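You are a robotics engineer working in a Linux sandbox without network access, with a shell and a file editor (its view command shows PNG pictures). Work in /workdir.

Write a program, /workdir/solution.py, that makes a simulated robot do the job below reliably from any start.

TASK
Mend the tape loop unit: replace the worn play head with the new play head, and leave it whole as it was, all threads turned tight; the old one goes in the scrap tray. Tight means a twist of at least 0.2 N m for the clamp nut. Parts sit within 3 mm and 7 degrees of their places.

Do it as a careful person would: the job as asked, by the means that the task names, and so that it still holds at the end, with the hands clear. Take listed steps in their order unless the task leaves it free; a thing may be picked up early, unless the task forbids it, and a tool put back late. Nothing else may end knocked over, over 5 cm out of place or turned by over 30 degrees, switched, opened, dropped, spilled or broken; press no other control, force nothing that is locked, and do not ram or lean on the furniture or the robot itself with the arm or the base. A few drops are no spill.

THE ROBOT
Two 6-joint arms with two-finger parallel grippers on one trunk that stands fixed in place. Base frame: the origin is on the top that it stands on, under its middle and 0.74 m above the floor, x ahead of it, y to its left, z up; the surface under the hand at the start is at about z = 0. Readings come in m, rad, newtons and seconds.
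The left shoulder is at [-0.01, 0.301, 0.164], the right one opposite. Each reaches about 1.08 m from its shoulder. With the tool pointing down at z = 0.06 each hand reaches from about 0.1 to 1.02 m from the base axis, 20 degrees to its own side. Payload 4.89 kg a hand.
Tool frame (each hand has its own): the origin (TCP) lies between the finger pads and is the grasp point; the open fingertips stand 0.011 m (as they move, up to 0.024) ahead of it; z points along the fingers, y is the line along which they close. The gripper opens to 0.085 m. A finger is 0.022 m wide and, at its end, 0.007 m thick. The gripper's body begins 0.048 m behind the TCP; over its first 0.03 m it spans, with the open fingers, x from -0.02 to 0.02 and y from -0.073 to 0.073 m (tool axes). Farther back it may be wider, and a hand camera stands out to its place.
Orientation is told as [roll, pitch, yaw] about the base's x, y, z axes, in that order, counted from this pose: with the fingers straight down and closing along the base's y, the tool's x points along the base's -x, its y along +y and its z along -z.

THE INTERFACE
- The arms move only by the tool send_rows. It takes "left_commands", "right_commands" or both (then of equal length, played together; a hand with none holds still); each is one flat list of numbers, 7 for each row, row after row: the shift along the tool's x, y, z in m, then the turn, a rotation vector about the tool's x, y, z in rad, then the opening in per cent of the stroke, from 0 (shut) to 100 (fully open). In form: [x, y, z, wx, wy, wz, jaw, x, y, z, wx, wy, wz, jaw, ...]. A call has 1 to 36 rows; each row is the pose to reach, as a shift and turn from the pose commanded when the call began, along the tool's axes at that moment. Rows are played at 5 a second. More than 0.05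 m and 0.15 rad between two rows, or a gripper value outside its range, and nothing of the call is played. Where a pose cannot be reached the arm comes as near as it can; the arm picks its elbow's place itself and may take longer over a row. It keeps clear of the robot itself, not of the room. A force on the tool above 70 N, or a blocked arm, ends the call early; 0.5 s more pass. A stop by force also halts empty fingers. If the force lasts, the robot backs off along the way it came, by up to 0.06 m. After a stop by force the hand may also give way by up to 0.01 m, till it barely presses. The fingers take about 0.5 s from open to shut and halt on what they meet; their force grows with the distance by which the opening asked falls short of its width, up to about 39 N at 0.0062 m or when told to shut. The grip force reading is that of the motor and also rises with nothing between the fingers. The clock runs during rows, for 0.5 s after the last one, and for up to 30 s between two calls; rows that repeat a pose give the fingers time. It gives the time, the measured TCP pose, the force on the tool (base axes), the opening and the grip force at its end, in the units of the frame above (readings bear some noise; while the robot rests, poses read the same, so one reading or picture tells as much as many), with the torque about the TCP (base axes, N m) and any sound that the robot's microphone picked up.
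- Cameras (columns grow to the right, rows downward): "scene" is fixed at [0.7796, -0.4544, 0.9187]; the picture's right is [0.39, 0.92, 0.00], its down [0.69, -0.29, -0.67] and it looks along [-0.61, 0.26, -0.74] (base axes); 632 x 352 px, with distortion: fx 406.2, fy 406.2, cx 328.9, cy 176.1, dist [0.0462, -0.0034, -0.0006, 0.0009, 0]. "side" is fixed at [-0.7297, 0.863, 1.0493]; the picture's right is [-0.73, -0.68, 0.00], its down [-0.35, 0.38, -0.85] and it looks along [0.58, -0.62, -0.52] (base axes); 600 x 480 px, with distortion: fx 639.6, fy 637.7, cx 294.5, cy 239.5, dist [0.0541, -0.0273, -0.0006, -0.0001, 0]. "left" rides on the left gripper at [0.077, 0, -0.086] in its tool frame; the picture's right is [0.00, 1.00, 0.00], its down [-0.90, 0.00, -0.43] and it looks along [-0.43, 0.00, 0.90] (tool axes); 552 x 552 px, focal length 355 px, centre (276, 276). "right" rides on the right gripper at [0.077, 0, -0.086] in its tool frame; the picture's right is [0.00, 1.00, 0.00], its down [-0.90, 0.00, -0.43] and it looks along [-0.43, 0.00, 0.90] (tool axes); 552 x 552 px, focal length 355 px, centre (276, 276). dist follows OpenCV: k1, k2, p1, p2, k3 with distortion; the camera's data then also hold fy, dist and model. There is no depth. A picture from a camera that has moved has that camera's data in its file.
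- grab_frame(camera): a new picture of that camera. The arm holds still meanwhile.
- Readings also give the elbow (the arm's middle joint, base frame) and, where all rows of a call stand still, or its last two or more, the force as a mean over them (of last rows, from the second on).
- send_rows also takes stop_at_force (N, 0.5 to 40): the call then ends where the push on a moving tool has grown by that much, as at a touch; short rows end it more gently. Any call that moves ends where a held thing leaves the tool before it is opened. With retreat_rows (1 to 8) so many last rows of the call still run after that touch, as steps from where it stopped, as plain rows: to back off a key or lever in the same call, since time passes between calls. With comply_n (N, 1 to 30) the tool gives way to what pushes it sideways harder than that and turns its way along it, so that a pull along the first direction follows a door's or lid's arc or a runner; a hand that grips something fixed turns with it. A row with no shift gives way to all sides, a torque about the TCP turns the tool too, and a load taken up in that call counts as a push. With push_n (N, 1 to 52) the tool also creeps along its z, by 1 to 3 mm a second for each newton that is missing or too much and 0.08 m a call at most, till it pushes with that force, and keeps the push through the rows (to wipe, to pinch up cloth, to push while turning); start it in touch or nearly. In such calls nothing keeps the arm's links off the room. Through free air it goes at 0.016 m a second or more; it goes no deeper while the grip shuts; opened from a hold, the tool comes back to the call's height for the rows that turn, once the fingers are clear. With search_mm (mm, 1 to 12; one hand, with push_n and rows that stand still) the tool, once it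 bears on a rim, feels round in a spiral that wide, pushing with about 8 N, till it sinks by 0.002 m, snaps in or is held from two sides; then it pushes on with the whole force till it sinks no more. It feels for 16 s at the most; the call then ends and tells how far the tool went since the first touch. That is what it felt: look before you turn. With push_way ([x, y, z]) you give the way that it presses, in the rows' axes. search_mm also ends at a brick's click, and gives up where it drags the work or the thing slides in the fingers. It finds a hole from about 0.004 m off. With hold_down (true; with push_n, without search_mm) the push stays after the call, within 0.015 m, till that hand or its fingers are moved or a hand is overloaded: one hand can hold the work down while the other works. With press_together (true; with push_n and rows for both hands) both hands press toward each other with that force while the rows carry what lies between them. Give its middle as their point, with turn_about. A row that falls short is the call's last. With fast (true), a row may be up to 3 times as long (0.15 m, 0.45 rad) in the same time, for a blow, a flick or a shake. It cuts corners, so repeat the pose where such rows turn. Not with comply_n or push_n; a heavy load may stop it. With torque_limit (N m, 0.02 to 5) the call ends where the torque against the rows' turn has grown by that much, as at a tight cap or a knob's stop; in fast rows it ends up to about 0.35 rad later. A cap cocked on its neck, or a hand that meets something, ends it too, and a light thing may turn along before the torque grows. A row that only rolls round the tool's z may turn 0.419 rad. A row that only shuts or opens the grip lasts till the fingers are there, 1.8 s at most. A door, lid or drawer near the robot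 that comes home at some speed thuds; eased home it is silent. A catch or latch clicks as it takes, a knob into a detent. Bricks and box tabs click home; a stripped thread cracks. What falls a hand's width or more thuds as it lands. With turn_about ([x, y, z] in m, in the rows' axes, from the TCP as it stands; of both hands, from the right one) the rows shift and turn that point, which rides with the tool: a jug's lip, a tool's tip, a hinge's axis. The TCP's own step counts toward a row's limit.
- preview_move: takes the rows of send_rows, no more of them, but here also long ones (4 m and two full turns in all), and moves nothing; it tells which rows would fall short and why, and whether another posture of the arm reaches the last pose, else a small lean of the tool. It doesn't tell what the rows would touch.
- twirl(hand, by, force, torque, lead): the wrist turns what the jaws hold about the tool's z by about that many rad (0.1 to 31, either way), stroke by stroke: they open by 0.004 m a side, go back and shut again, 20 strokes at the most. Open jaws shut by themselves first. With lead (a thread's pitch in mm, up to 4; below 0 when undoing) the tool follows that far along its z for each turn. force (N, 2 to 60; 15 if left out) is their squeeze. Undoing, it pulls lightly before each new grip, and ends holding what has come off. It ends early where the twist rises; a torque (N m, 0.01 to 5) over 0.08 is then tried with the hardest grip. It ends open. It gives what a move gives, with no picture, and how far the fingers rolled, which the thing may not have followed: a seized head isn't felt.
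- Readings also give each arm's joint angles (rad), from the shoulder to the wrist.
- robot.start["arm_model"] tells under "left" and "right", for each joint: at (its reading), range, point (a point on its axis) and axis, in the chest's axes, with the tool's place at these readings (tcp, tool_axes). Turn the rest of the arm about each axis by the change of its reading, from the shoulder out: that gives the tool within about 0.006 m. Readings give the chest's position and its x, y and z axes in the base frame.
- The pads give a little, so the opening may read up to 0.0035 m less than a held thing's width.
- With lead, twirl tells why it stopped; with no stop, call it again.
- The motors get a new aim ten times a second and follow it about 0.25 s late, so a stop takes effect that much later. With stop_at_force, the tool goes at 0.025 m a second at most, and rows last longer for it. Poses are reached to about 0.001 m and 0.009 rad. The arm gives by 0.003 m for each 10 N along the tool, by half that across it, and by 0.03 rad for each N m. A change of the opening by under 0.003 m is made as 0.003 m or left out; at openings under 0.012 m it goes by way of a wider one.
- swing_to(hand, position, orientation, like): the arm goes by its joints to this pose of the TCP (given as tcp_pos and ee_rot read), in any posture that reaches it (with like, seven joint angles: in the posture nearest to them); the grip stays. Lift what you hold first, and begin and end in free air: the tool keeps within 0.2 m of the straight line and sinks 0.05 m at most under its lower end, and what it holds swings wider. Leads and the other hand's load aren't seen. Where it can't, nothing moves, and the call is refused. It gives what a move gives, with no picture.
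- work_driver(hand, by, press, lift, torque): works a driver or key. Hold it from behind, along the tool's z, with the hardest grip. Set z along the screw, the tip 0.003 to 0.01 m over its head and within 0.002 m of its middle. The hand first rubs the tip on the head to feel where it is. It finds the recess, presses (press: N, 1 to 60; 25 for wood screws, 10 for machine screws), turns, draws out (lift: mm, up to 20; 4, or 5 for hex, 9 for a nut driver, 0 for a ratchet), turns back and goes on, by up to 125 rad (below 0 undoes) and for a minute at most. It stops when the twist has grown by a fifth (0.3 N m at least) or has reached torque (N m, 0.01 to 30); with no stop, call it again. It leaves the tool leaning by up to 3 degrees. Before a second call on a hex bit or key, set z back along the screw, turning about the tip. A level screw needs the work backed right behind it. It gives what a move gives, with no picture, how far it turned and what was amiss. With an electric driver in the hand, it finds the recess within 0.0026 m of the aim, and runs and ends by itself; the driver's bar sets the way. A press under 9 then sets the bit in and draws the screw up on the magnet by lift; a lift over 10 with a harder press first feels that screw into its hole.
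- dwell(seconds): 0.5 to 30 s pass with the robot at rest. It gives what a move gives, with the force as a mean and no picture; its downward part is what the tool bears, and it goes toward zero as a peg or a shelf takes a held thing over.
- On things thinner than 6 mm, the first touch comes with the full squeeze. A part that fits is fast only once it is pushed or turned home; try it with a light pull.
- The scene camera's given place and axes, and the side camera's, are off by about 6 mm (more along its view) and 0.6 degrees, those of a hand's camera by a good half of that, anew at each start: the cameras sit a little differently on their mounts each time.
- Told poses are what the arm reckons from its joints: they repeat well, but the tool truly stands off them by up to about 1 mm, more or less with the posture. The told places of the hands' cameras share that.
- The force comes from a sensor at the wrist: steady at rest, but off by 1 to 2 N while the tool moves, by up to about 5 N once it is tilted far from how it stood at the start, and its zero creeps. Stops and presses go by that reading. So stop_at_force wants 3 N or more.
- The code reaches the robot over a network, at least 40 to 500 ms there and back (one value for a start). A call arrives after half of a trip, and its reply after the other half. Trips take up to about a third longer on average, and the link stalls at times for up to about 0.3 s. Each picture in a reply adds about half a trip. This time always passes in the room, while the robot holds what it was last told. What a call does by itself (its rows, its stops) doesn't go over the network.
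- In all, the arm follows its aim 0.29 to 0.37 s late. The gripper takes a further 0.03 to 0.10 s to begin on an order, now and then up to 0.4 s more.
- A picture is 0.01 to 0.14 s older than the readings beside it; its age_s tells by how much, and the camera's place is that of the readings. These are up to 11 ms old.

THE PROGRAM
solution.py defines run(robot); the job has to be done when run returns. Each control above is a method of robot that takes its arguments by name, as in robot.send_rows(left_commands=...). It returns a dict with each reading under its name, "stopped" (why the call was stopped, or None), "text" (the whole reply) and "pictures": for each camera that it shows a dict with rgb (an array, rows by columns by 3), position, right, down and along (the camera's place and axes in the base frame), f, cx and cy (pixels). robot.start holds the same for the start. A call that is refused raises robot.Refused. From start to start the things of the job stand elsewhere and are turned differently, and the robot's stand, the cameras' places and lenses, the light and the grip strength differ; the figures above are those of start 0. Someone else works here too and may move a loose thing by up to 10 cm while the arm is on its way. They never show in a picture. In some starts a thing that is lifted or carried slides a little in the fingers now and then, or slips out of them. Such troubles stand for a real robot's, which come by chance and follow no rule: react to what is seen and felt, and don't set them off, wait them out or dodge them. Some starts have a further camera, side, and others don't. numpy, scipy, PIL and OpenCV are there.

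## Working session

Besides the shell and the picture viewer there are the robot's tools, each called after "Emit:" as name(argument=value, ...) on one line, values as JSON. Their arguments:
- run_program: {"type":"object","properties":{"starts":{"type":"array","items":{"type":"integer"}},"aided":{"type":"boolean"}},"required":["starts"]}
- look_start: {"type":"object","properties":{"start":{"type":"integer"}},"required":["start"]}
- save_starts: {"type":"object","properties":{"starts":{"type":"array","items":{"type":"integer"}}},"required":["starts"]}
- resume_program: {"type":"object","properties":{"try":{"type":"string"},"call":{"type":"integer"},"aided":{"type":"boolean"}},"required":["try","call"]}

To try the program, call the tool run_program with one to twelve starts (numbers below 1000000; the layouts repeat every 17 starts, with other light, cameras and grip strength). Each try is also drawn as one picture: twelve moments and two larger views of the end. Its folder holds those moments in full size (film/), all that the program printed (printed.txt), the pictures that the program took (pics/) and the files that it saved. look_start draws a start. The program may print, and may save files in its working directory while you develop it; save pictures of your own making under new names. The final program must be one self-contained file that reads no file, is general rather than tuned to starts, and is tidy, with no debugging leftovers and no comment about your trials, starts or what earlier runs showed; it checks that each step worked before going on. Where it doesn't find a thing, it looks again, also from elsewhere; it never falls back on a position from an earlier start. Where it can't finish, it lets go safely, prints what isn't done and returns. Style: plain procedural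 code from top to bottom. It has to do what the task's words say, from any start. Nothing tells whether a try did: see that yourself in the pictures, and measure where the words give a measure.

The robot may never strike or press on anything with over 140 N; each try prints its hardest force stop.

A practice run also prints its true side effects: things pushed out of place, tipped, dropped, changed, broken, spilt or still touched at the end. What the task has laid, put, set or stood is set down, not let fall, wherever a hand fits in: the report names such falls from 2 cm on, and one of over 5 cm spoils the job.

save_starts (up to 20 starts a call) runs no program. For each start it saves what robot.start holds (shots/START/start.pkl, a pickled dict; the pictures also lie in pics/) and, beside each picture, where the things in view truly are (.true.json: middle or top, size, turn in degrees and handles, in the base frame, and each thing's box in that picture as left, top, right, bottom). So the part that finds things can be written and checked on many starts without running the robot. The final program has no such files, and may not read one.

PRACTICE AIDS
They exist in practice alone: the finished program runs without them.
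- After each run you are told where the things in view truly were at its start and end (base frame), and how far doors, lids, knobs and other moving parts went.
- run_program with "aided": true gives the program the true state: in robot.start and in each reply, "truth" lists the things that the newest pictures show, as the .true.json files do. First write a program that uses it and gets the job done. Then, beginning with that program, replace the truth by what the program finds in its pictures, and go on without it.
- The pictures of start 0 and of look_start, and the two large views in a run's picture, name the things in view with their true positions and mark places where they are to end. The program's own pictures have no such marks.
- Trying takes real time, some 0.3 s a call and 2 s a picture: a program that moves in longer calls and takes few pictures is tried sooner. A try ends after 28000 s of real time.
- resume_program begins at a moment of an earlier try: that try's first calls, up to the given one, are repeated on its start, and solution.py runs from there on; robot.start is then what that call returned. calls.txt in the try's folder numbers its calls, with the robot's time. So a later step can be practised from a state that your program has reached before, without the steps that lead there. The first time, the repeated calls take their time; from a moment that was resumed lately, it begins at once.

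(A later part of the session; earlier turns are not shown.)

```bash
    poses = [round_nut(name, PARKING[name])] if name in PARKING and grip[2, 2] < -0.99 and sure else []
    for on_table in (False, True):
        if on_table:
            poses = free_spots([frame(yaw=yaw) @ rest for yaw in yaws], [grip, between(rest, hand_pose(next_grip))])
        for pose in poses:
            if bring_over(pose, 0.012):
                if lower_onto(pose):
                    release(pose)
                    state['stood'] = pose[:3, 3] - pose[:3, 2]
                    if not sure or 'head' in name or not (upright or middle_of(name, pose)[2] > 0.04):
                        state['lost'].add(name)
                    state['shapes'][name] = kind_of(name) if upright else None
                    return
                rise()
    raise Trouble(f'there is no free place for the {name}')


'''+s.s[b:]
s.rep("import cv2\nimport numpy","from itertools import product\n\nimport cv2\nimport numpy")
s.rep("STROKE = 0.085\n","STROKE = 0.085\nLEANS = (0, 0.35, 0.6, 0.87, 0.79, 0.96, -0.35, -0.62)\n")
s.rep("PITCH = 0.001\n\n\n","")
s.func('unscrew','''
def unscrew(turns):
    """Undo a nut that has been undone by so many turns, till a light pull lifts it."""
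    while turns < 13:
        if turns > 4.5:
            start, before = here(), reading('force')[2]
            move(start + 0.003 * UP)
            if reading('force')[2] > before - 3.5:
                return
            move(start)
        wind_back(-1)
        stroke = state['reply'][TURN_ROOM][1] + 0.15
        turn_nut(stroke)
        turns -= stroke / (2 * PI)
    raise Trouble('a nut does not come undone')
''')
s.func('take_out','')
s.func('remove','''
def remove(name):
    if name in state['seated'] or name in state['lost']:
        grip = approach(name)
        if where(name)[2, 3] > 0.02:
            take(name, grip)
            lay_down()
''')
s.func('scrap_worn_head','''
def scrap_worn_head():
    name = 'worn head'
    take(name, approach(name))
    tray, rest = where('tray'), ways_to_rest(name, held_grip())[0][1]
    for quarter in sorted(np.arange(4) * PI / 2, key=lambda yaw: abs(wrap(yaw_of(tray) + yaw + 0.4))):
        place = frame([0, 0, TRAY_FLOOR], quarter - yaw_of(rest @ held_grip())) @ rest
        if bring_over(tray @ place, 0.07):
            if not confirm('tray'):
                raise Mishap('the tray was not where it had been')
            if not lower_onto(where('tray') @ place):
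                raise Mishap('the worn head did not reach the floor of the tray')
            release(where('tray') @ place)
            return
    raise Trouble('the tray is out of reach')
''')
s.rep('''    take(name)
    rise()
    seat = where('unit') @ SEATS[name]
    if 'nut' in name:
        seat = seat @ frame([0, 0, 0.006], PI / 2 - yaw_of(np.linalg.inv(state['held'][1])))
    if not bring_over(seat, 0.02):''','''    take(name, approach(name))
    seat = round_nut(name, SEATS[name] @ frame([0, 0, THREAD * ('nut' in name)]))
    if not bring_over(seat, 0.015):''')
s.rep("goal = hand_of(seat @ np.linalg.inv(state['held'][1]), here()[3])","goal = hand_of(seat @ held_grip(), here()[3])")
s.rep('''        take_out('cover')
''','')
s.rep('''    if name in state['seated']:
        take(name)
    else:
        fit_in(name)
''','''    fit_in(name)
''')
s.rep('''    confirm('unit')
    if name == 'cover':''','''    if not confirm('unit'):
        hunt('unit')
    if name == 'cover':''')
s.rep("lost=set(),\n","lost=set(), dropped=[],\n")
s.rep('''    outer = ['cover', 'left nut', 'right nut', 'bar', 'shield']''','''    state['near pictures'], state['far pictures'] = [], []
    inner = ['left nut', 'right nut', 'bar', 'shield']''')
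s.rep('''    steps += [(f'take off the {name}', remove, name) for name in outer]
    steps += [('put the worn head in the scrap tray', scrap_worn_head)]
    steps += [(f'fit the {name}', refit, name) for name in ['new head'] + outer[::-1]]
''','''    steps += [('take off the cover', remove, 'cover'), ('look at the open unit', record_unit)]
    steps += [(f'take off the {name}', remove, name) for name in inner]
    steps += [('look at the heads', record_unit), ('put the worn head in the scrap tray', scrap_worn_head)]
    steps += [(f'fit the {name}', refit, name) for name in ['new head', *inner[::-1], 'cover']]
''')
s.save()
E
python3 e13.py && python3 -m py_compile sol.py && python3 - <<'E'
s=open('/workdir/dev/hook.py').read()
s=s.replace("np.array([0,0,size_of(nm)[2]/2])","half_of(nm)*[0,0,1]")
s=s.replace("c=apply(pose,np.array([0,.012 if name=='unit' else 0,0])); t=_true(name,c)","c=middle_of(name,pose) if name in SEATS else apply(pose,np.array([0,.012 if name=='unit' else 0,0])); t=_true(name,c)")
s=s.replace("if k not in('robot','reply')}","if k not in('robot','reply','near pictures','far pictures')},refs={k:[(v.get('n'),v['places'],v['hand']) for v in state.get(k,[])] for k in('near pictures','far pictures')},hand=here()")
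s=s.replace("_retry=retry","""_look=look
def look():
    v=_look(); v['n']=_D['pic']; return v
_fo=fit_outline
def fit_outline(name,views,votes,centre,radius):
    t0=_time.process_time(); pose,q=_fo(name,views,votes,centre,radius); c=middle_of(name,pose); t=_true(name,c)
    L('   OUTLINE',name,'r',radius,'q %.2f'%q,_r(c,d=0),'tilt %.0f'%np.degrees(np.arccos(abs(pose[2,2]))),('ERR %s tilt %s'%(_r(c-t['centre'],d=0),t['tilt'])) if t else '','%.1fs'%(_time.process_time()-t0))
    return pose,q
_retry=retry""")
open('/workdir/dev/hook.py','w').write(s)
E
cat > t14.py <<'E'
from tu import *
import sol as M
from sol import *
T=pickle.load(open('../tmp/trials.pkl','rb'))
TN={'cover':'head cover','nut':'clamp nut','bar':'clamp bar','shield':'head shield','head':'worn play head'}
CORN=lattice([-1,1],[-1,1],[-1,1]); ims=[]
for i in map(int,sys.argv[1:]):
    t=T[i]; name=t['name']; kind=kind_of(name); half=half_of(name)
    refs=[loadv(M,t['run'],a) for a in t['ref']]; old=where(name).copy()
    vs=[loadv(M,t['run'],b) for b in t['after']]; cl=[loadv(M,t['run'],b) for b in t['close']]; state['dropped']=[]; state['shapes']={}
    t0=time.time()
    for v in vs: hide(v,apply(old,body_of(name)),5)
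    votes=[changes(v,r) for v,r in zip(vs,refs)]
    pose,q=fit_outline(name,vs,votes,state['stood'],.15); c=middle_of(name,pose); t1=time.time()
    tr=[x for v in vs+cl for x in v['truth'] if x['name']==TN[kind]]
    tr=min(tr,key=lambda x:np.linalg.norm(x['centre']-c)) if tr else None
    f=''
    if cl:
        q2,sh,p2=find(name,cl,c,.02); f='| %.2f %s %s'%(q2,sh,((middle_of(name,p2)-tr['centre'])*1000).round() if q2>0 else '')
        q2,sh,p2=find(name,cl[:2],c,.13); f+=' | %.2f %s %.0f'%(q2,sh[-7:],np.linalg.norm(middle_of(name,p2)-tr['centre'])*1000)
    print(i,kind,'q %.2f'%q,'tilt %.0f'%np.degrees(np.arccos(abs(pose[2,2]))),tr and ((c-tr['centre'])*1000).round(),tr and tr['tilt'],f,'%.0f/%.0fs'%(t1-t0,time.time()-t1))
E
python3 t14.py 0 1 2 3 4 5 7 8 9 10 11 12 13 14 15 16 17 19 20 21 23 24 25 28 30 33 34 35 37 38 39 40 42 43 45 47 48 49
```

```text
0 nut q 1.56 tilt 1 [ 1.  0. -1.] 0 | 0.87 nut [ 1.  1. -1.] | 0.96 nut 1 1/0s
1 nut q 1.91 tilt 27 [1. 1. 1.] 0 | 0.79 nut [ 1.  1. -1.] | 0.93 nut 1 1/1s
2 shield q 2.47 tilt 21 [ 0. -1.  0.] 30 | 0.18 shield on its edge [-10.   6.   2.] | 0.49 ts edge 98 1/1s
3 head q 0.83 tilt 54 [-2. 17. 18.] 90 | 0.34 head on its side [-7.  5. -2.] | 0.38 ts side 9 1/1s
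4 cover q 21.75 tilt 59 [  32. -100.  204.] 26 | 0.53 cover [ 11. -79.  -2.] | 0.67 cover 54 2/2s
5 nut q 0.05 tilt 81 [ 2. -0.  0.] 0 | 0.00 nut  | 0.35 nut 186 1/0s
7 bar q 3.27 tilt 21 [-1. -2.  5.] 0 | 0.89 bar [-0.  0. -1.] | 0.87 bar 1 2/1s
8 shield q 3.34 tilt 22 [-1. -0.  1.] 165 | 0.52 shield [ 2.  0. -7.] | 0.68 ts edge 77 2/1s
9 head q 0.76 tilt 28 [-9.  5.  3.] 68  2/0s
10 cover q 54638.43 tilt 21 [-153.   19.  295.] 90 | 0.04 cover upside down [-173.   25.   79.] | 0.59 cover 29 2/2s
11 nut q 1.88 tilt 6 [-0.  1. -0.] 0 | 0.80 nut [ 0.  1. -1.] | 0.71 nut 1 2/0s
12 nut q 1.67 tilt 27 [-1. -0. -2.] 148 | 0.21 nut [ 1.  3. -6.] | 0.76 nut 35 2/0s
13 bar q 0.86 tilt 7 [-3.  1.  5.] 180 | 1.00 bar [ 0.  1. -1.] | 0.99 bar 2 1/1s
14 shield q 3.43 tilt 21 [-0.  0.  1.] 29 | 0.43 shield [-2.  1.  3.] | 0.48 shield 136 1/1s
15 head q 1.05 tilt 85 [ 1.  1. -3.] 97 | 0.00 head  | 0.53 head 137 2/1s
16 cover q 26345.45 tilt 58 [-152.  -63.  285.] 90 | 0.00 cover  | 0.16 de down 170 2/2s
17 nut q 0.12 tilt 79 [-3. -2. -2.] 0 | 0.00 nut  | 0.24 de down 186 2/0s
19 shield q 0.63 tilt 59 [-9. -3. 16.] 66 | 0.19 shield on its edge [-22.  -8.  39.] | 0.77 ts edge 94 1/2s
20 head q 1.57 tilt 7 [-1.  0.  1.] 180 | 0.58 head [-1. -0.  0.] | 0.47 ts back 57 2/1s
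21 cover q 17013.19 tilt 5 [-166.  -84.  271.] 158 | 0.00 cover  | 0.11 cover 120 1/2s
23 nut q 0.91 tilt 85 [ -3. -34.  59.] 0 | 0.00 nut  | 0.35 de down 185 1/0s
24 shield q -0.01 tilt 85 [-1. -0. -7.] 0 | 0.00 shield  | 0.74 ts edge 147 1/1s
25 cover q 11790.63 tilt 66 [-124. -225.  288.] 180 | 0.00 cover  | 0.34 de down 95 1/2s
28 bar q 3.46 tilt 4 [-1. -3.  1.] 0 | 0.83 bar [-0. -1.  0.] | 0.74 bar 1 1/1s
30 cover q 38.43 tilt 76 [-113.  -47.  285.] 167 | 0.00 cover  | 0.23 cover 113 1/2s
33 shield q 0.01 tilt 73 [-1. -5. -8.] 0 | 0.00 shield  | 0.60 shield 104 1/1s
34 cover q 14972.60 tilt 86 [ -88. -175.  279.] 155 | 0.15 cover [ -82. -155.   73.] | 0.22 cover 110 1/2s
35 nut q 1.77 tilt 25 [ 0.  0. -3.] 0 | 0.96 nut [-0.  1.  0.] | 0.97 nut 1 1/0s
37 bar q -0.00 tilt 40 [ 227. -367.  -67.] 0 | 0.00 bar  | 0.00 bar 213 1/1s
38 shield q 5.12 tilt 24 [ 11. -12.  18.] 40 | 0.30 shield [18.  3.  1.] | 0.42 ts edge 127 1/1s
39 head q 4.83 tilt 76 [-0.  3.  4.] 44 | 0.44 head on its side [ 17. -12.   2.] | 0.77 head 118 1/1s
40 cover q 24258.07 tilt 69 [-157.  -18.  287.] 180 | 0.00 cover  | 0.21 de down 139 1/1s
42 nut q 2.23 tilt 9 [-1. -0. -5.] 150 | 0.35 nut upside down [-2. -2. -6.] | 0.32 nut 118 1/0s
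43 bar q 3.46 tilt 12 None None  1/0s
45 cover q 19.29 tilt 82 None None  1/0s
47 nut q 0.03 tilt 85 [ 0.  0. -5.] 0 | 0.00 nut  | 0.37 de down 186 1/0s
48 bar q -0.00 tilt 44 [221. 262. -60.] 0 | 0.00 bar  | 0.00 bar 202 1/0s
49 shield q -0.01 tilt 85 [ 0.  2. -8.] 0 | 0.00 shield  | 0.58 shield 112 1/1s
```

```bash
cd /workdir/dev; wc -l sol.py; sed -n 1,420p sol.py
```

```text
1468 sol.py
"""Replace the worn play head of the tape loop unit, with the left hand and its camera.

Poses of things are 4 x 4 matrices, with the origin in the middle of the thing's foot; the
fingers close along a part's y. The unit's origin lies on the table under its middle head,
with x along the row of heads. A pose of the hand is [x, y, z, yaw, lean].
"""
from itertools import product

import cv2
import numpy as np
from scipy.spatial.transform import Rotation

PI = np.pi


class Trouble(Exception):
    """A step cannot be finished."""


class Mishap(Trouble):
    """A step went wrong and is worth another try."""


# ---------------------------------------------------------------- geometry

def frame(place=(0, 0, 0), yaw=0.0, pitch=0.0, roll=0.0):
    pose = np.eye(4)
    pose[:3, :3] = Rotation.from_euler('xyz', [roll, pitch, yaw]).as_matrix()
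    pose[:3, 3] = place
    return pose


def to_pose(twist):
    pose = np.eye(4)
    pose[:3, :3] = Rotation.from_rotvec(twist[3:]).as_matrix()
    pose[:3, 3] = twist[:3]
    return pose


def to_twist(pose):
    return np.r_[pose[:3, 3], Rotation.from_matrix(pose[:3, :3]).as_rotvec()]


def between(a, b):
    return np.linalg.solve(a, b)


def apply(pose, points):
    return points @ pose[:3, :3].T + pose[:3, 3]


def yaw_of(pose):
    return np.arctan2(-pose[0, 1], pose[1, 1])


def wrap(angle, period=2 * PI):
    return (angle + period / 2) % period - period / 2


def gap(a, b):
    return np.hypot(*(a[:2, 3] - b[:2, 3]))


def heading(yaw):
    return np.array([np.cos(yaw), np.sin(yaw), 0])


def lattice(xs, ys, zs):
    return np.stack(np.meshgrid(xs, ys, zs, indexing='ij'), -1).reshape(-1, 3).astype(float)


def filled(half_x, half_y, heights, middle=0.0):
    return lattice(middle + np.linspace(-half_x, half_x, 2 + int(half_x / 0.007)),
                   np.linspace(-half_y, half_y, 2 + int(half_y / 0.007)), heights)


# ---------------------------------------------------------------- the sizes of the things

# Half length, half width and half height of the parts.
HALVES = {'cover': (0.0985, 0.026, 0.0325), 'nut': (0.0125, 0.0125, 0.0065), 'bar': (0.089, 0.009, 0.0045),
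          'shield': (0.0485, 0.0145, 0.0055), 'head': (0.011, 0.009, 0.015)}

# Blocks that the hand must keep off: half length, half width, height, middle along x and y.
BLOCKS = {
    'unit': [(0.15, 0.09, 0.072, 0, 0.012), (0.095, 0.022, 0.076, 0, 0), (0.1, 0.023, 0.0815, 0, 0.066),
             (0.048, 0.008, 0.082, 0.07, -0.054), (0.049, 0.015, 0.085, 0, 0), (0.027, 0.011, 0.106, -0.018, 0),
             (0.007, 0.007, 0.132, -0.078, 0), (0.007, 0.007, 0.132, 0.078, 0),
             (0.007, 0.007, 0.098, -0.124, -0.003), (0.011, 0.011, 0.098, 0.124, -0.003),
             (0.007, 0.007, 0.098, -0.124, 0.063), (0.007, 0.007, 0.098, 0.124, 0.063)],
    'leaflet': [(0.22, 0.1, 0.275, 0, 0)],
    'tray': [(0.055, 0.055, 0.004, 0, 0), (0.055, 0.002, 0.022, 0, -0.053), (0.055, 0.002, 0.022, 0, 0.053),
             (0.002, 0.055, 0.022, -0.053, 0), (0.002, 0.055, 0.022, 0.053, 0)],
    'pad': [(0.035, 0.035, 0.012, 0, 0)],
    **{kind: [(x, y, 2 * z, 0, 0)] for kind, (x, y, z) in HALVES.items()},
}
LEAFLET_SLOPE = np.radians(62)

# The heights of the table, the tray's floor, the pad, the unit's deck and the window in the deck.
TRAY_FLOOR, WINDOW = 0.004, 0.0815
LEVELS = (0.0, TRAY_FLOOR, 0.012, 0.072, WINDOW)

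SEATS = {
    'cover': frame([0, 0, 0.072]),
    'left nut': frame([-0.078, 0, 0.117]),
    'right nut': frame([0.078, 0, 0.117]),
    'bar': frame([0, 0, 0.108]),
    'shield': frame([0, 0, 0.097]),
    'worn head': frame([0.036, 0, 0.076], PI / 2),
    'new head': frame([0.036, 0, 0.076], PI / 2),
}
PITCH, THREAD = 0.001, 0.006

# The small parts wait on the window, right behind their seats.
PARKING = {'left nut': frame([-0.078, 0.066, WINDOW]), 'right nut': frame([0.078, 0.066, WINDOW]),
           'shield': frame([0, 0.066, WINDOW])}

# The height of the grasp point over a part's foot.
GRIP = {'cover': 0.045, 'nut': 0.026, 'bar': 0.0255, 'shield': 0.0255, 'head': 0.041}


def kind_of(name):
    return name.split()[-1]


def half_of(name):
    return np.array(HALVES[kind_of(name)])


def middle_of(name, pose):
    return pose[:3, 3] + pose[:3, 2] * half_of(name)[2]


def body_of(name, spare=0.0):
    """Points on a part's top and bottom, in its frame."""
    x, y, z = half_of(name)
    return filled(x + spare, y + spare, [-spare, 2 * z + spare])


def tipped(name, roll=0.0, pitch=0.0, yaw=0.0):
    """The pose of a part that is turned like this and rests on the origin."""
    pose = frame(yaw=yaw, pitch=pitch, roll=roll)
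    pose[:3, 3] = [0, 0, np.abs(pose[2, :3]) @ half_of(name)] - middle_of(name, pose)
    return pose


# ---------------------------------------------------------------- what the things look like

# A picture is read as tones: log brightness, log blue/red, log green/red. A kind of edge
# is two weightings of the step in tone from outside to inside; the better one counts.
BRIGHT = [0, 3.3, 0, 2.0, 0, 0]
DULL = [0, 3.3, 0, -2.5, 0, 0]
LIGHTER = [2.0, 0, 0] * 2
DARKER = [-2.5, 0, 0] * 2
GREYER = [0, 5.0, 0] * 2
BLUE = [0, 1.7, 0] * 2
RED = [0, 0, -2.0] * 2
EITHER = [3.0, 2.0, 0, -3.0, 2.0, 0]


def outline(corners, z, kind, spacing):
    """Rows of point, outward normal and kind of edge along a level polygon."""
    corners = np.array(corners, float)
    rows = []
    for a, b in zip(corners, np.roll(corners, -1, 0)):
        length = np.linalg.norm(b - a)
        count = max(1, round(length / spacing))
        dx, dy = (b - a) / length
        rows += [[*(a + (i + 0.5) / count * (b - a)), z, dy, -dx, 0, *kind] for i in range(count)]
    return np.array(rows)


def oblong(half_x, half_y, y=0.0):
    return [(-half_x, y - half_y), (half_x, y - half_y), (half_x, y + half_y), (-half_x, y + half_y)]


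def disc(radius, count):
    return [(radius * np.cos(a), radius * np.sin(a)) for a in np.arange(count) * 2 * PI / count]


def with_kind(edges, kind):
    return np.column_stack([edges[:, :6], np.tile(kind, (len(edges), 1))])


def placed(edges, pose):
    return np.column_stack([apply(pose, edges[:, :3]), edges[:, 3:6] @ pose[:3, :3].T, edges[:, 6:]])


HEAD_TOP = [(0.0108, -0.0088), (0.0108, 0.0088)] + [
    (-0.004 - 0.0068 * np.sin(a), 0.0088 * np.cos(a)) for a in np.linspace(0, PI, 10)]
EDGES = {
    'unit': np.vstack([outline(oblong(0.1423, 0.0672, 0.0272), 0.072, LIGHTER, 0.008),
                       outline(oblong(0.1, 0.021, 0.066), 0.072, DARKER, 0.008)]),
    'leaflet': placed(outline(oblong(0.21, 0.15, 0.15), 0, BRIGHT, 0.03),
                      frame([0, -0.0965, 0], roll=LEAFLET_SLOPE)),
    'tray': outline(oblong(0.0535, 0.0535), 0.022, RED, 0.008),
    'pad': np.vstack([outline(oblong(0.035, 0.035), 0.012, GREYER, 0.006),
                      outline(oblong(0.031, 0.031), 0.012, DARKER, 0.006)]),
    'cover': outline(oblong(0.085, 0.006), 0.0654, DULL, 0.005),
    'cover on its side': np.vstack([outline(oblong(0.0985, 0.0325), 0.052, BRIGHT, 0.012),
                                    outline(oblong(0.075, 0.0008, -0.0085), 0.052, DARKER, 0.02),
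                                    outline(oblong(0.075, 0.0008, -0.0205), 0.052, DARKER, 0.02)]),
    'cover upside down': np.vstack([outline(oblong(0.0985, 0.026), 0.065, BRIGHT, 0.012),
                                    outline(oblong(0.096, 0.0235), 0.065, DARKER, 0.012)]),
    'nut': np.vstack([outline(disc(0.0123, 20), 0.013, BRIGHT, 1),
                      outline(disc(0.0032, 10), 0.013, DARKER, 1)]),
    'nut upside down': np.vstack([outline(disc(0.0123, 16), 0.0085, BRIGHT, 1),
                                  outline(disc(0.008, 12), 0.013, EITHER, 1),
                                  outline(disc(0.0032, 8), 0.013, DARKER, 1)]),
    'bar': outline(oblong(0.089, 0.009), 0.009, BLUE, 0.005),
    'bar on its edge': outline(oblong(0.089, 0.0045), 0.018, EITHER, 0.005),
    'shield': outline(oblong(0.0479, 0.0142), 0.011, DULL, 0.004),
    'shield on its edge': outline(oblong(0.0479, 0.0055), 0.029, EITHER, 0.004),
    'head': outline(HEAD_TOP, 0.03, BRIGHT, 0.0022),
    'head on its side': outline(oblong(0.015, 0.008), 0.018, BRIGHT, 0.003),
    'head on its back': outline(oblong(0.015, 0.0088), 0.022, BRIGHT, 0.003),
}

# How a part lies in the level frame of these edges, if not upright, and after what turn they look the same.
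LIES = {'cover on its side': tipped('cover', PI / 2), 'cover upside down': tipped('cover', PI),
        'nut upside down': tipped('nut', PI), 'bar on its edge': tipped('bar', PI / 2),
        'shield on its edge': tipped('shield', PI / 2),
        'head on its side': tipped('head', PI / 2, yaw=PI / 2), 'head on its back': tipped('head', pitch=PI / 2)}
PERIODS = {'unit': 2 * PI, 'leaflet': 2 * PI, 'head': 2 * PI, 'cover on its side': 2 * PI,
           'tray': PI / 2, 'pad': PI / 2}

# How far a fit may shift and turn a pose that is only being checked.
FIXED = np.array([0.0005, 0.0005, 0.0003, 0.001, 0.001, 0.003])

state = {}


# ---------------------------------------------------------------- seeing

def make_view(picture, opening):
    """A picture with its camera, and the part of it that the fingers leave free."""
    rgb = picture['rgb'].astype(np.float32)
    soft = cv2.GaussianBlur(rgb, (0, 0), 0.8) + 4
    log = np.log(soft)
    tone = np.dstack([np.log(soft.mean(2)), log[..., 2] - log[..., 0], log[..., 1] - log[..., 0]])
    axes = np.column_stack([picture['right'], picture['down'], picture['along']])
    told = frame(picture['position'])
    told[:3, :3] = Rotation.from_matrix(axes).as_matrix()
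    centre = np.array([picture['cx'], picture['cy']]) - 0.5
    down, across = (np.indices(rgb.shape[:2]) - centre[::-1, None, None]) / picture['f']
    free = (down < 0.06) | ((np.abs(across) < opening / 0.28 - 0.03) & (down < 0.55))
    free = np.pad(free[5:-5, 5:-5], 5).astype(np.uint8)
    return dict(rgb=rgb, tone=tone, told=told, f=picture['f'], centre=centre, free=free)


def hide(view, points, rim):
    """Disregard the part of a picture that these points span."""
    corners = cv2.convexHull(project(view, points).clip(-5000, 5000).astype(np.int32))
    cv2.fillConvexPoly(view['free'], corners, 0)
    cv2.polylines(view['free'], [corners], True, 0, rim)


def project(view, points, mount=None):
    camera = view['told'] @ (state['mount'] if mount is None else mount)
    local = (points - camera[:3, 3]) @ camera[:3, :3]
    return view['centre'] + view['f'] * local[..., :2] / np.maximum(local[..., 2:], 1e-3)


def pick(image, pixels):
    cells = np.clip(pixels + 0.5, 0, np.array(image.shape[::-1]) - 1).astype(int)
    return image[cells[..., 1], cells[..., 0]]


def visible(view, pixels):
    return pick(view['free'], pixels) > 0


def sample(image, pixels):
    flat = pixels.reshape(-1, 2).astype(np.float32)
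    padded = np.vstack([flat, np.zeros((-len(flat) % 1024, 2), np.float32)]).reshape(-1, 1024, 2)
    values = cv2.remap(image, padded, None, cv2.INTER_LINEAR, borderMode=cv2.BORDER_REPLICATE)
    return values.reshape(-1, 3)[:len(flat)].reshape(*pixels.shape[:-1], 3)


def trace(view, edges, pose, reach):
    """Look for each edge point along its normal, up to `reach` pixels either way."""
    edges = placed(edges, pose)
    pixels = project(view, edges[:, :3])
    normals = project(view, edges[:, :3] + 1e-3 * edges[:, 3:6]) - pixels
    normals /= np.linalg.norm(normals, axis=1, keepdims=True) + 1e-9
    steps = np.arange(-reach - 3.5, reach + 3.6, 0.5)
    line = pixels[:, None] + steps[:, None] * normals[:, None]
    band = line + np.array([-1, 0, 1])[:, None, None, None] * (normals[:, ::-1] * [-1, 1])[:, None]
    tone, rgb = sample(view['tone'], band).mean(0), sample(view['rgb'], band).mean(0)
    kinds = edges[:, 6:].reshape(-1, 2, 3)
    contrast = np.einsum('psc,pkc->psk', tone[:, 4:-10] - tone[:, 10:-4], kinds).max(2)
    best = np.argmax(np.tanh(contrast) * (1 - 0.3 * (steps[7:-7] / reach) ** 2), 1)
    rows = np.arange(len(edges))
    window = best[:, None] + np.arange(1, 14)
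    slope = np.einsum('pwc,pc->pw', rgb[rows[:, None], window - 1] - rgb[rows[:, None], window + 1],
                      rgb[rows, best + 4] - rgb[rows, best + 10]).clip(0)
    slope = np.maximum(slope - 0.3 * slope.max(1, keepdims=True), 1e-9)
    offsets = np.sum(slope * steps[window], 1) / slope.sum(1)
    seen = visible(view, pixels)
    return dict(pixels=pixels + offsets[:, None] * normals, normals=normals, offsets=offsets,
                seen=seen, weights=np.clip(2 * contrast[rows, best] - 0.5, 0, 1) * seen)


def fit(views, edges, start, slack, reaches=(5, 3, 2, 2), mount_slack=0.0):
    """Fit a pose (and with mount_slack the camera's mount); give it with the share of edges met."""
    mount = state['mount']

    def poses(x):
        return start @ to_pose(x[:6] * slack), mount @ to_pose(x[6:] * mount_slack)

    def misses(x, traces):
        moved, tried = poses(x)
        points = apply(moved, edges[:, :3])
        return np.concatenate([np.sum((project(view, points, tried) - t['pixels']) * t['normals'], 1)
                               for view, t in zip(views, traces)])

    x, pose = np.zeros(12), start
    for reach in reaches:
        traces = [trace(view, edges, pose, reach) for view in views]
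        miss = misses(x, traces)
        slopes = np.column_stack([(misses(x + 0.01 * e, traces) - miss) / 0.01 for e in np.eye(12)])
        miss -= slopes @ x
        strength = np.concatenate([t['weights'] for t in traces])
        for _ in range(8):
            weights = strength / (1 + ((miss + slopes @ x) / (reach / 2)) ** 2) ** 2
            x = -np.linalg.solve(slopes.T @ (slopes * weights[:, None]) + np.eye(12),
                                 slopes.T @ (weights * miss))
        pose, state['mount'] = poses(x)
    traces = [trace(view, edges, pose, 2) for view in views]
    met = sum(np.sum(t['weights'] * (np.abs(t['offsets']) < 1.2)) for t in traces)
    return pose, met / max(sum(t['seen'].sum() for t in traces), min(50, 0.6 * len(edges)))


def search(views, edges, centre, radius, cell, yaws, count=4):
    """The level poses round `centre`, at its height, whose edges show best."""
    near = int(radius / cell)
    rim = int(np.hypot(edges[:, 0], edges[:, 1]).max() / cell) + 2
    axis = np.arange(-near - rim, near + rim + 1) * cell
    slopes, maps = {}, {}

    def edge_map(z, sector, kind):
        if z not in slopes:
            points = centre + lattice(axis, axis, [z]).reshape(len(axis), len(axis), 3)
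            slopes[z] = []
            for view in views:
                pixels = project(view, points)
                tone = sample(view['tone'], pixels)
                slopes[z].append((cv2.Sobel(tone, -1, 0, 1) / 4, cv2.Sobel(tone, -1, 1, 0) / 4,
                                  visible(view, pixels).astype(np.float32)))
        if (z, sector, kind) not in maps:
            cos, sin = float(np.cos(sector * PI / 8)), float(np.sin(sector * PI / 8))
            total, shown = 0.03, 0.1
            for dx, dy, seen in slopes[z]:
                a, b = cv2.split(cv2.transform(-cos * dx - sin * dy, np.reshape(kind, (2, 3))))
                total = total + seen * cv2.dilate(np.clip(np.maximum(a, b), 0, 1), np.ones((2, 2)))
                shown = shown + seen
            maps[z, sector, kind] = total / shown
        return maps[z, sector, kind]

    size = 2 * near + 1
    best, best_yaw = np.zeros((size, size), np.float32), np.zeros((size, size))
    for yaw in yaws:
        score = np.zeros_like(best)
        for x, y, z, nx, ny, _, *kind in placed(edges, frame(yaw=yaw)):
            i, j = rim + round(x / cell + 0.5), rim + round(y / cell + 0.5)
            sector = round(np.arctan2(ny, nx) * 8 / PI) % 16
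            score += edge_map(round(z, 3), sector, tuple(kind))[i:i + size, j:j + size]
        best_yaw[score > best] = yaw
        best = np.maximum(best, score)
    peaks = np.argwhere(best == cv2.dilate(best, np.ones((9, 9))))
    peaks = peaks[np.argsort(-best[tuple(peaks.T)])[:count]]
    return [frame(centre + [(i - near) * cell, (j - near) * cell, 0], best_yaw[i, j]) for i, j in peaks]


def tinted(views, edges, pose, name):
    """The share of the points just inside a part's outline that have its colour."""
    rim = edges[(edges[:, 6:] == edges[0, 6:]).all(1)]
    points = apply(pose, rim[:, :3] - 0.003 * rim[:, 3:6])
    tones = [np.zeros((1, 3))]
    for view in views:
        pixels = project(view, points)
        tones.append(sample(view['tone'], pixels)[visible(view, pixels)] - state['wood'])
    light, blue, _ = np.vstack(tones).T
    if name == 'bar':
        return np.mean(blue > 0.7)
    if name == 'worn head':
        return np.mean(light > -2.5)
    return np.mean((blue > 0.15) & (blue < 1.1) & (light > (-1.0 if name == 'new head' else -2.2)))


def changes(view, old):
    """A vote for each pixel: 1 where it differs from an older picture from the same place, -0.4 where not."""
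    anchors = lattice([-0.1, 0.1], [-0.1, 0.1], [0.06]) + apply(view['told'], np.array([0, 0, 0.3])) * [1, 1, 0]
    warp = cv2.getPerspectiveTransform(*[project(each, anchors).astype(np.float32) for each in (old, view)])
    aligned = cv2.warpPerspective(old['rgb'], warp, view['free'].shape[::-1], borderMode=cv2.BORDER_REPLICATE)
    before, now = [np.log(cv2.GaussianBlur(rgb, (0, 0), 1.0) + 20) for rgb in (aligned, view['rgb'])]
    now -= np.median((now - before)[view['free'] > 0], axis=0)
    step = now - np.clip(now, cv2.erode(before, np.ones((3, 3))), cv2.dilate(before, np.ones((3, 3))))
    # Darkening counts least, as it may be a shadow.
    amount = np.max([np.ptp(step, axis=2) / 0.1, step.mean(2) / 0.2, step.mean(2) / -0.45], axis=0)
    return np.clip(1.8 * amount - 0.8, -0.4, 1) * view['free']


def fit_outline(name, views, votes, centre, radius):
    """The pose, turned any way, in which a part covers the most votes, and in how many pictures it does."""
    half, random = half_of(name), np.random.default_rng(len(state['dropped']))
    spacing = np.sqrt(half @ np.roll(half, 1)) / 5
    marks = [(np.arange(count) * 2 + 1) / count - 1 for count in np.maximum(2, np.round(2 * half / spacing))]
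    faces = [lattice(*marks[:axis], [1], *marks[axis + 1:]) for axis in range(3)]
    points = np.vstack(faces) * half
    areas = np.vstack([np.tile(np.eye(3)[axis] / half[axis] / len(face), (len(face), 1))
                       for axis, face in enumerate(faces)]) / np.linalg.norm(1 / half)
    corners = lattice(*[[-0.8, 0.8]] * 3) * half
    distances = [np.linalg.norm(view['told'][:3, 3] - [*centre[:2], 0.06]) for view in views]

    def blurred(size):
        return [cv2.GaussianBlur(image, (0, 0), size * view['f'] / distance)
                for view, image, distance in zip(views, votes, distances)]

    def score(images, places, turns):
        axes, total = turns.inv().as_matrix(), 0
```

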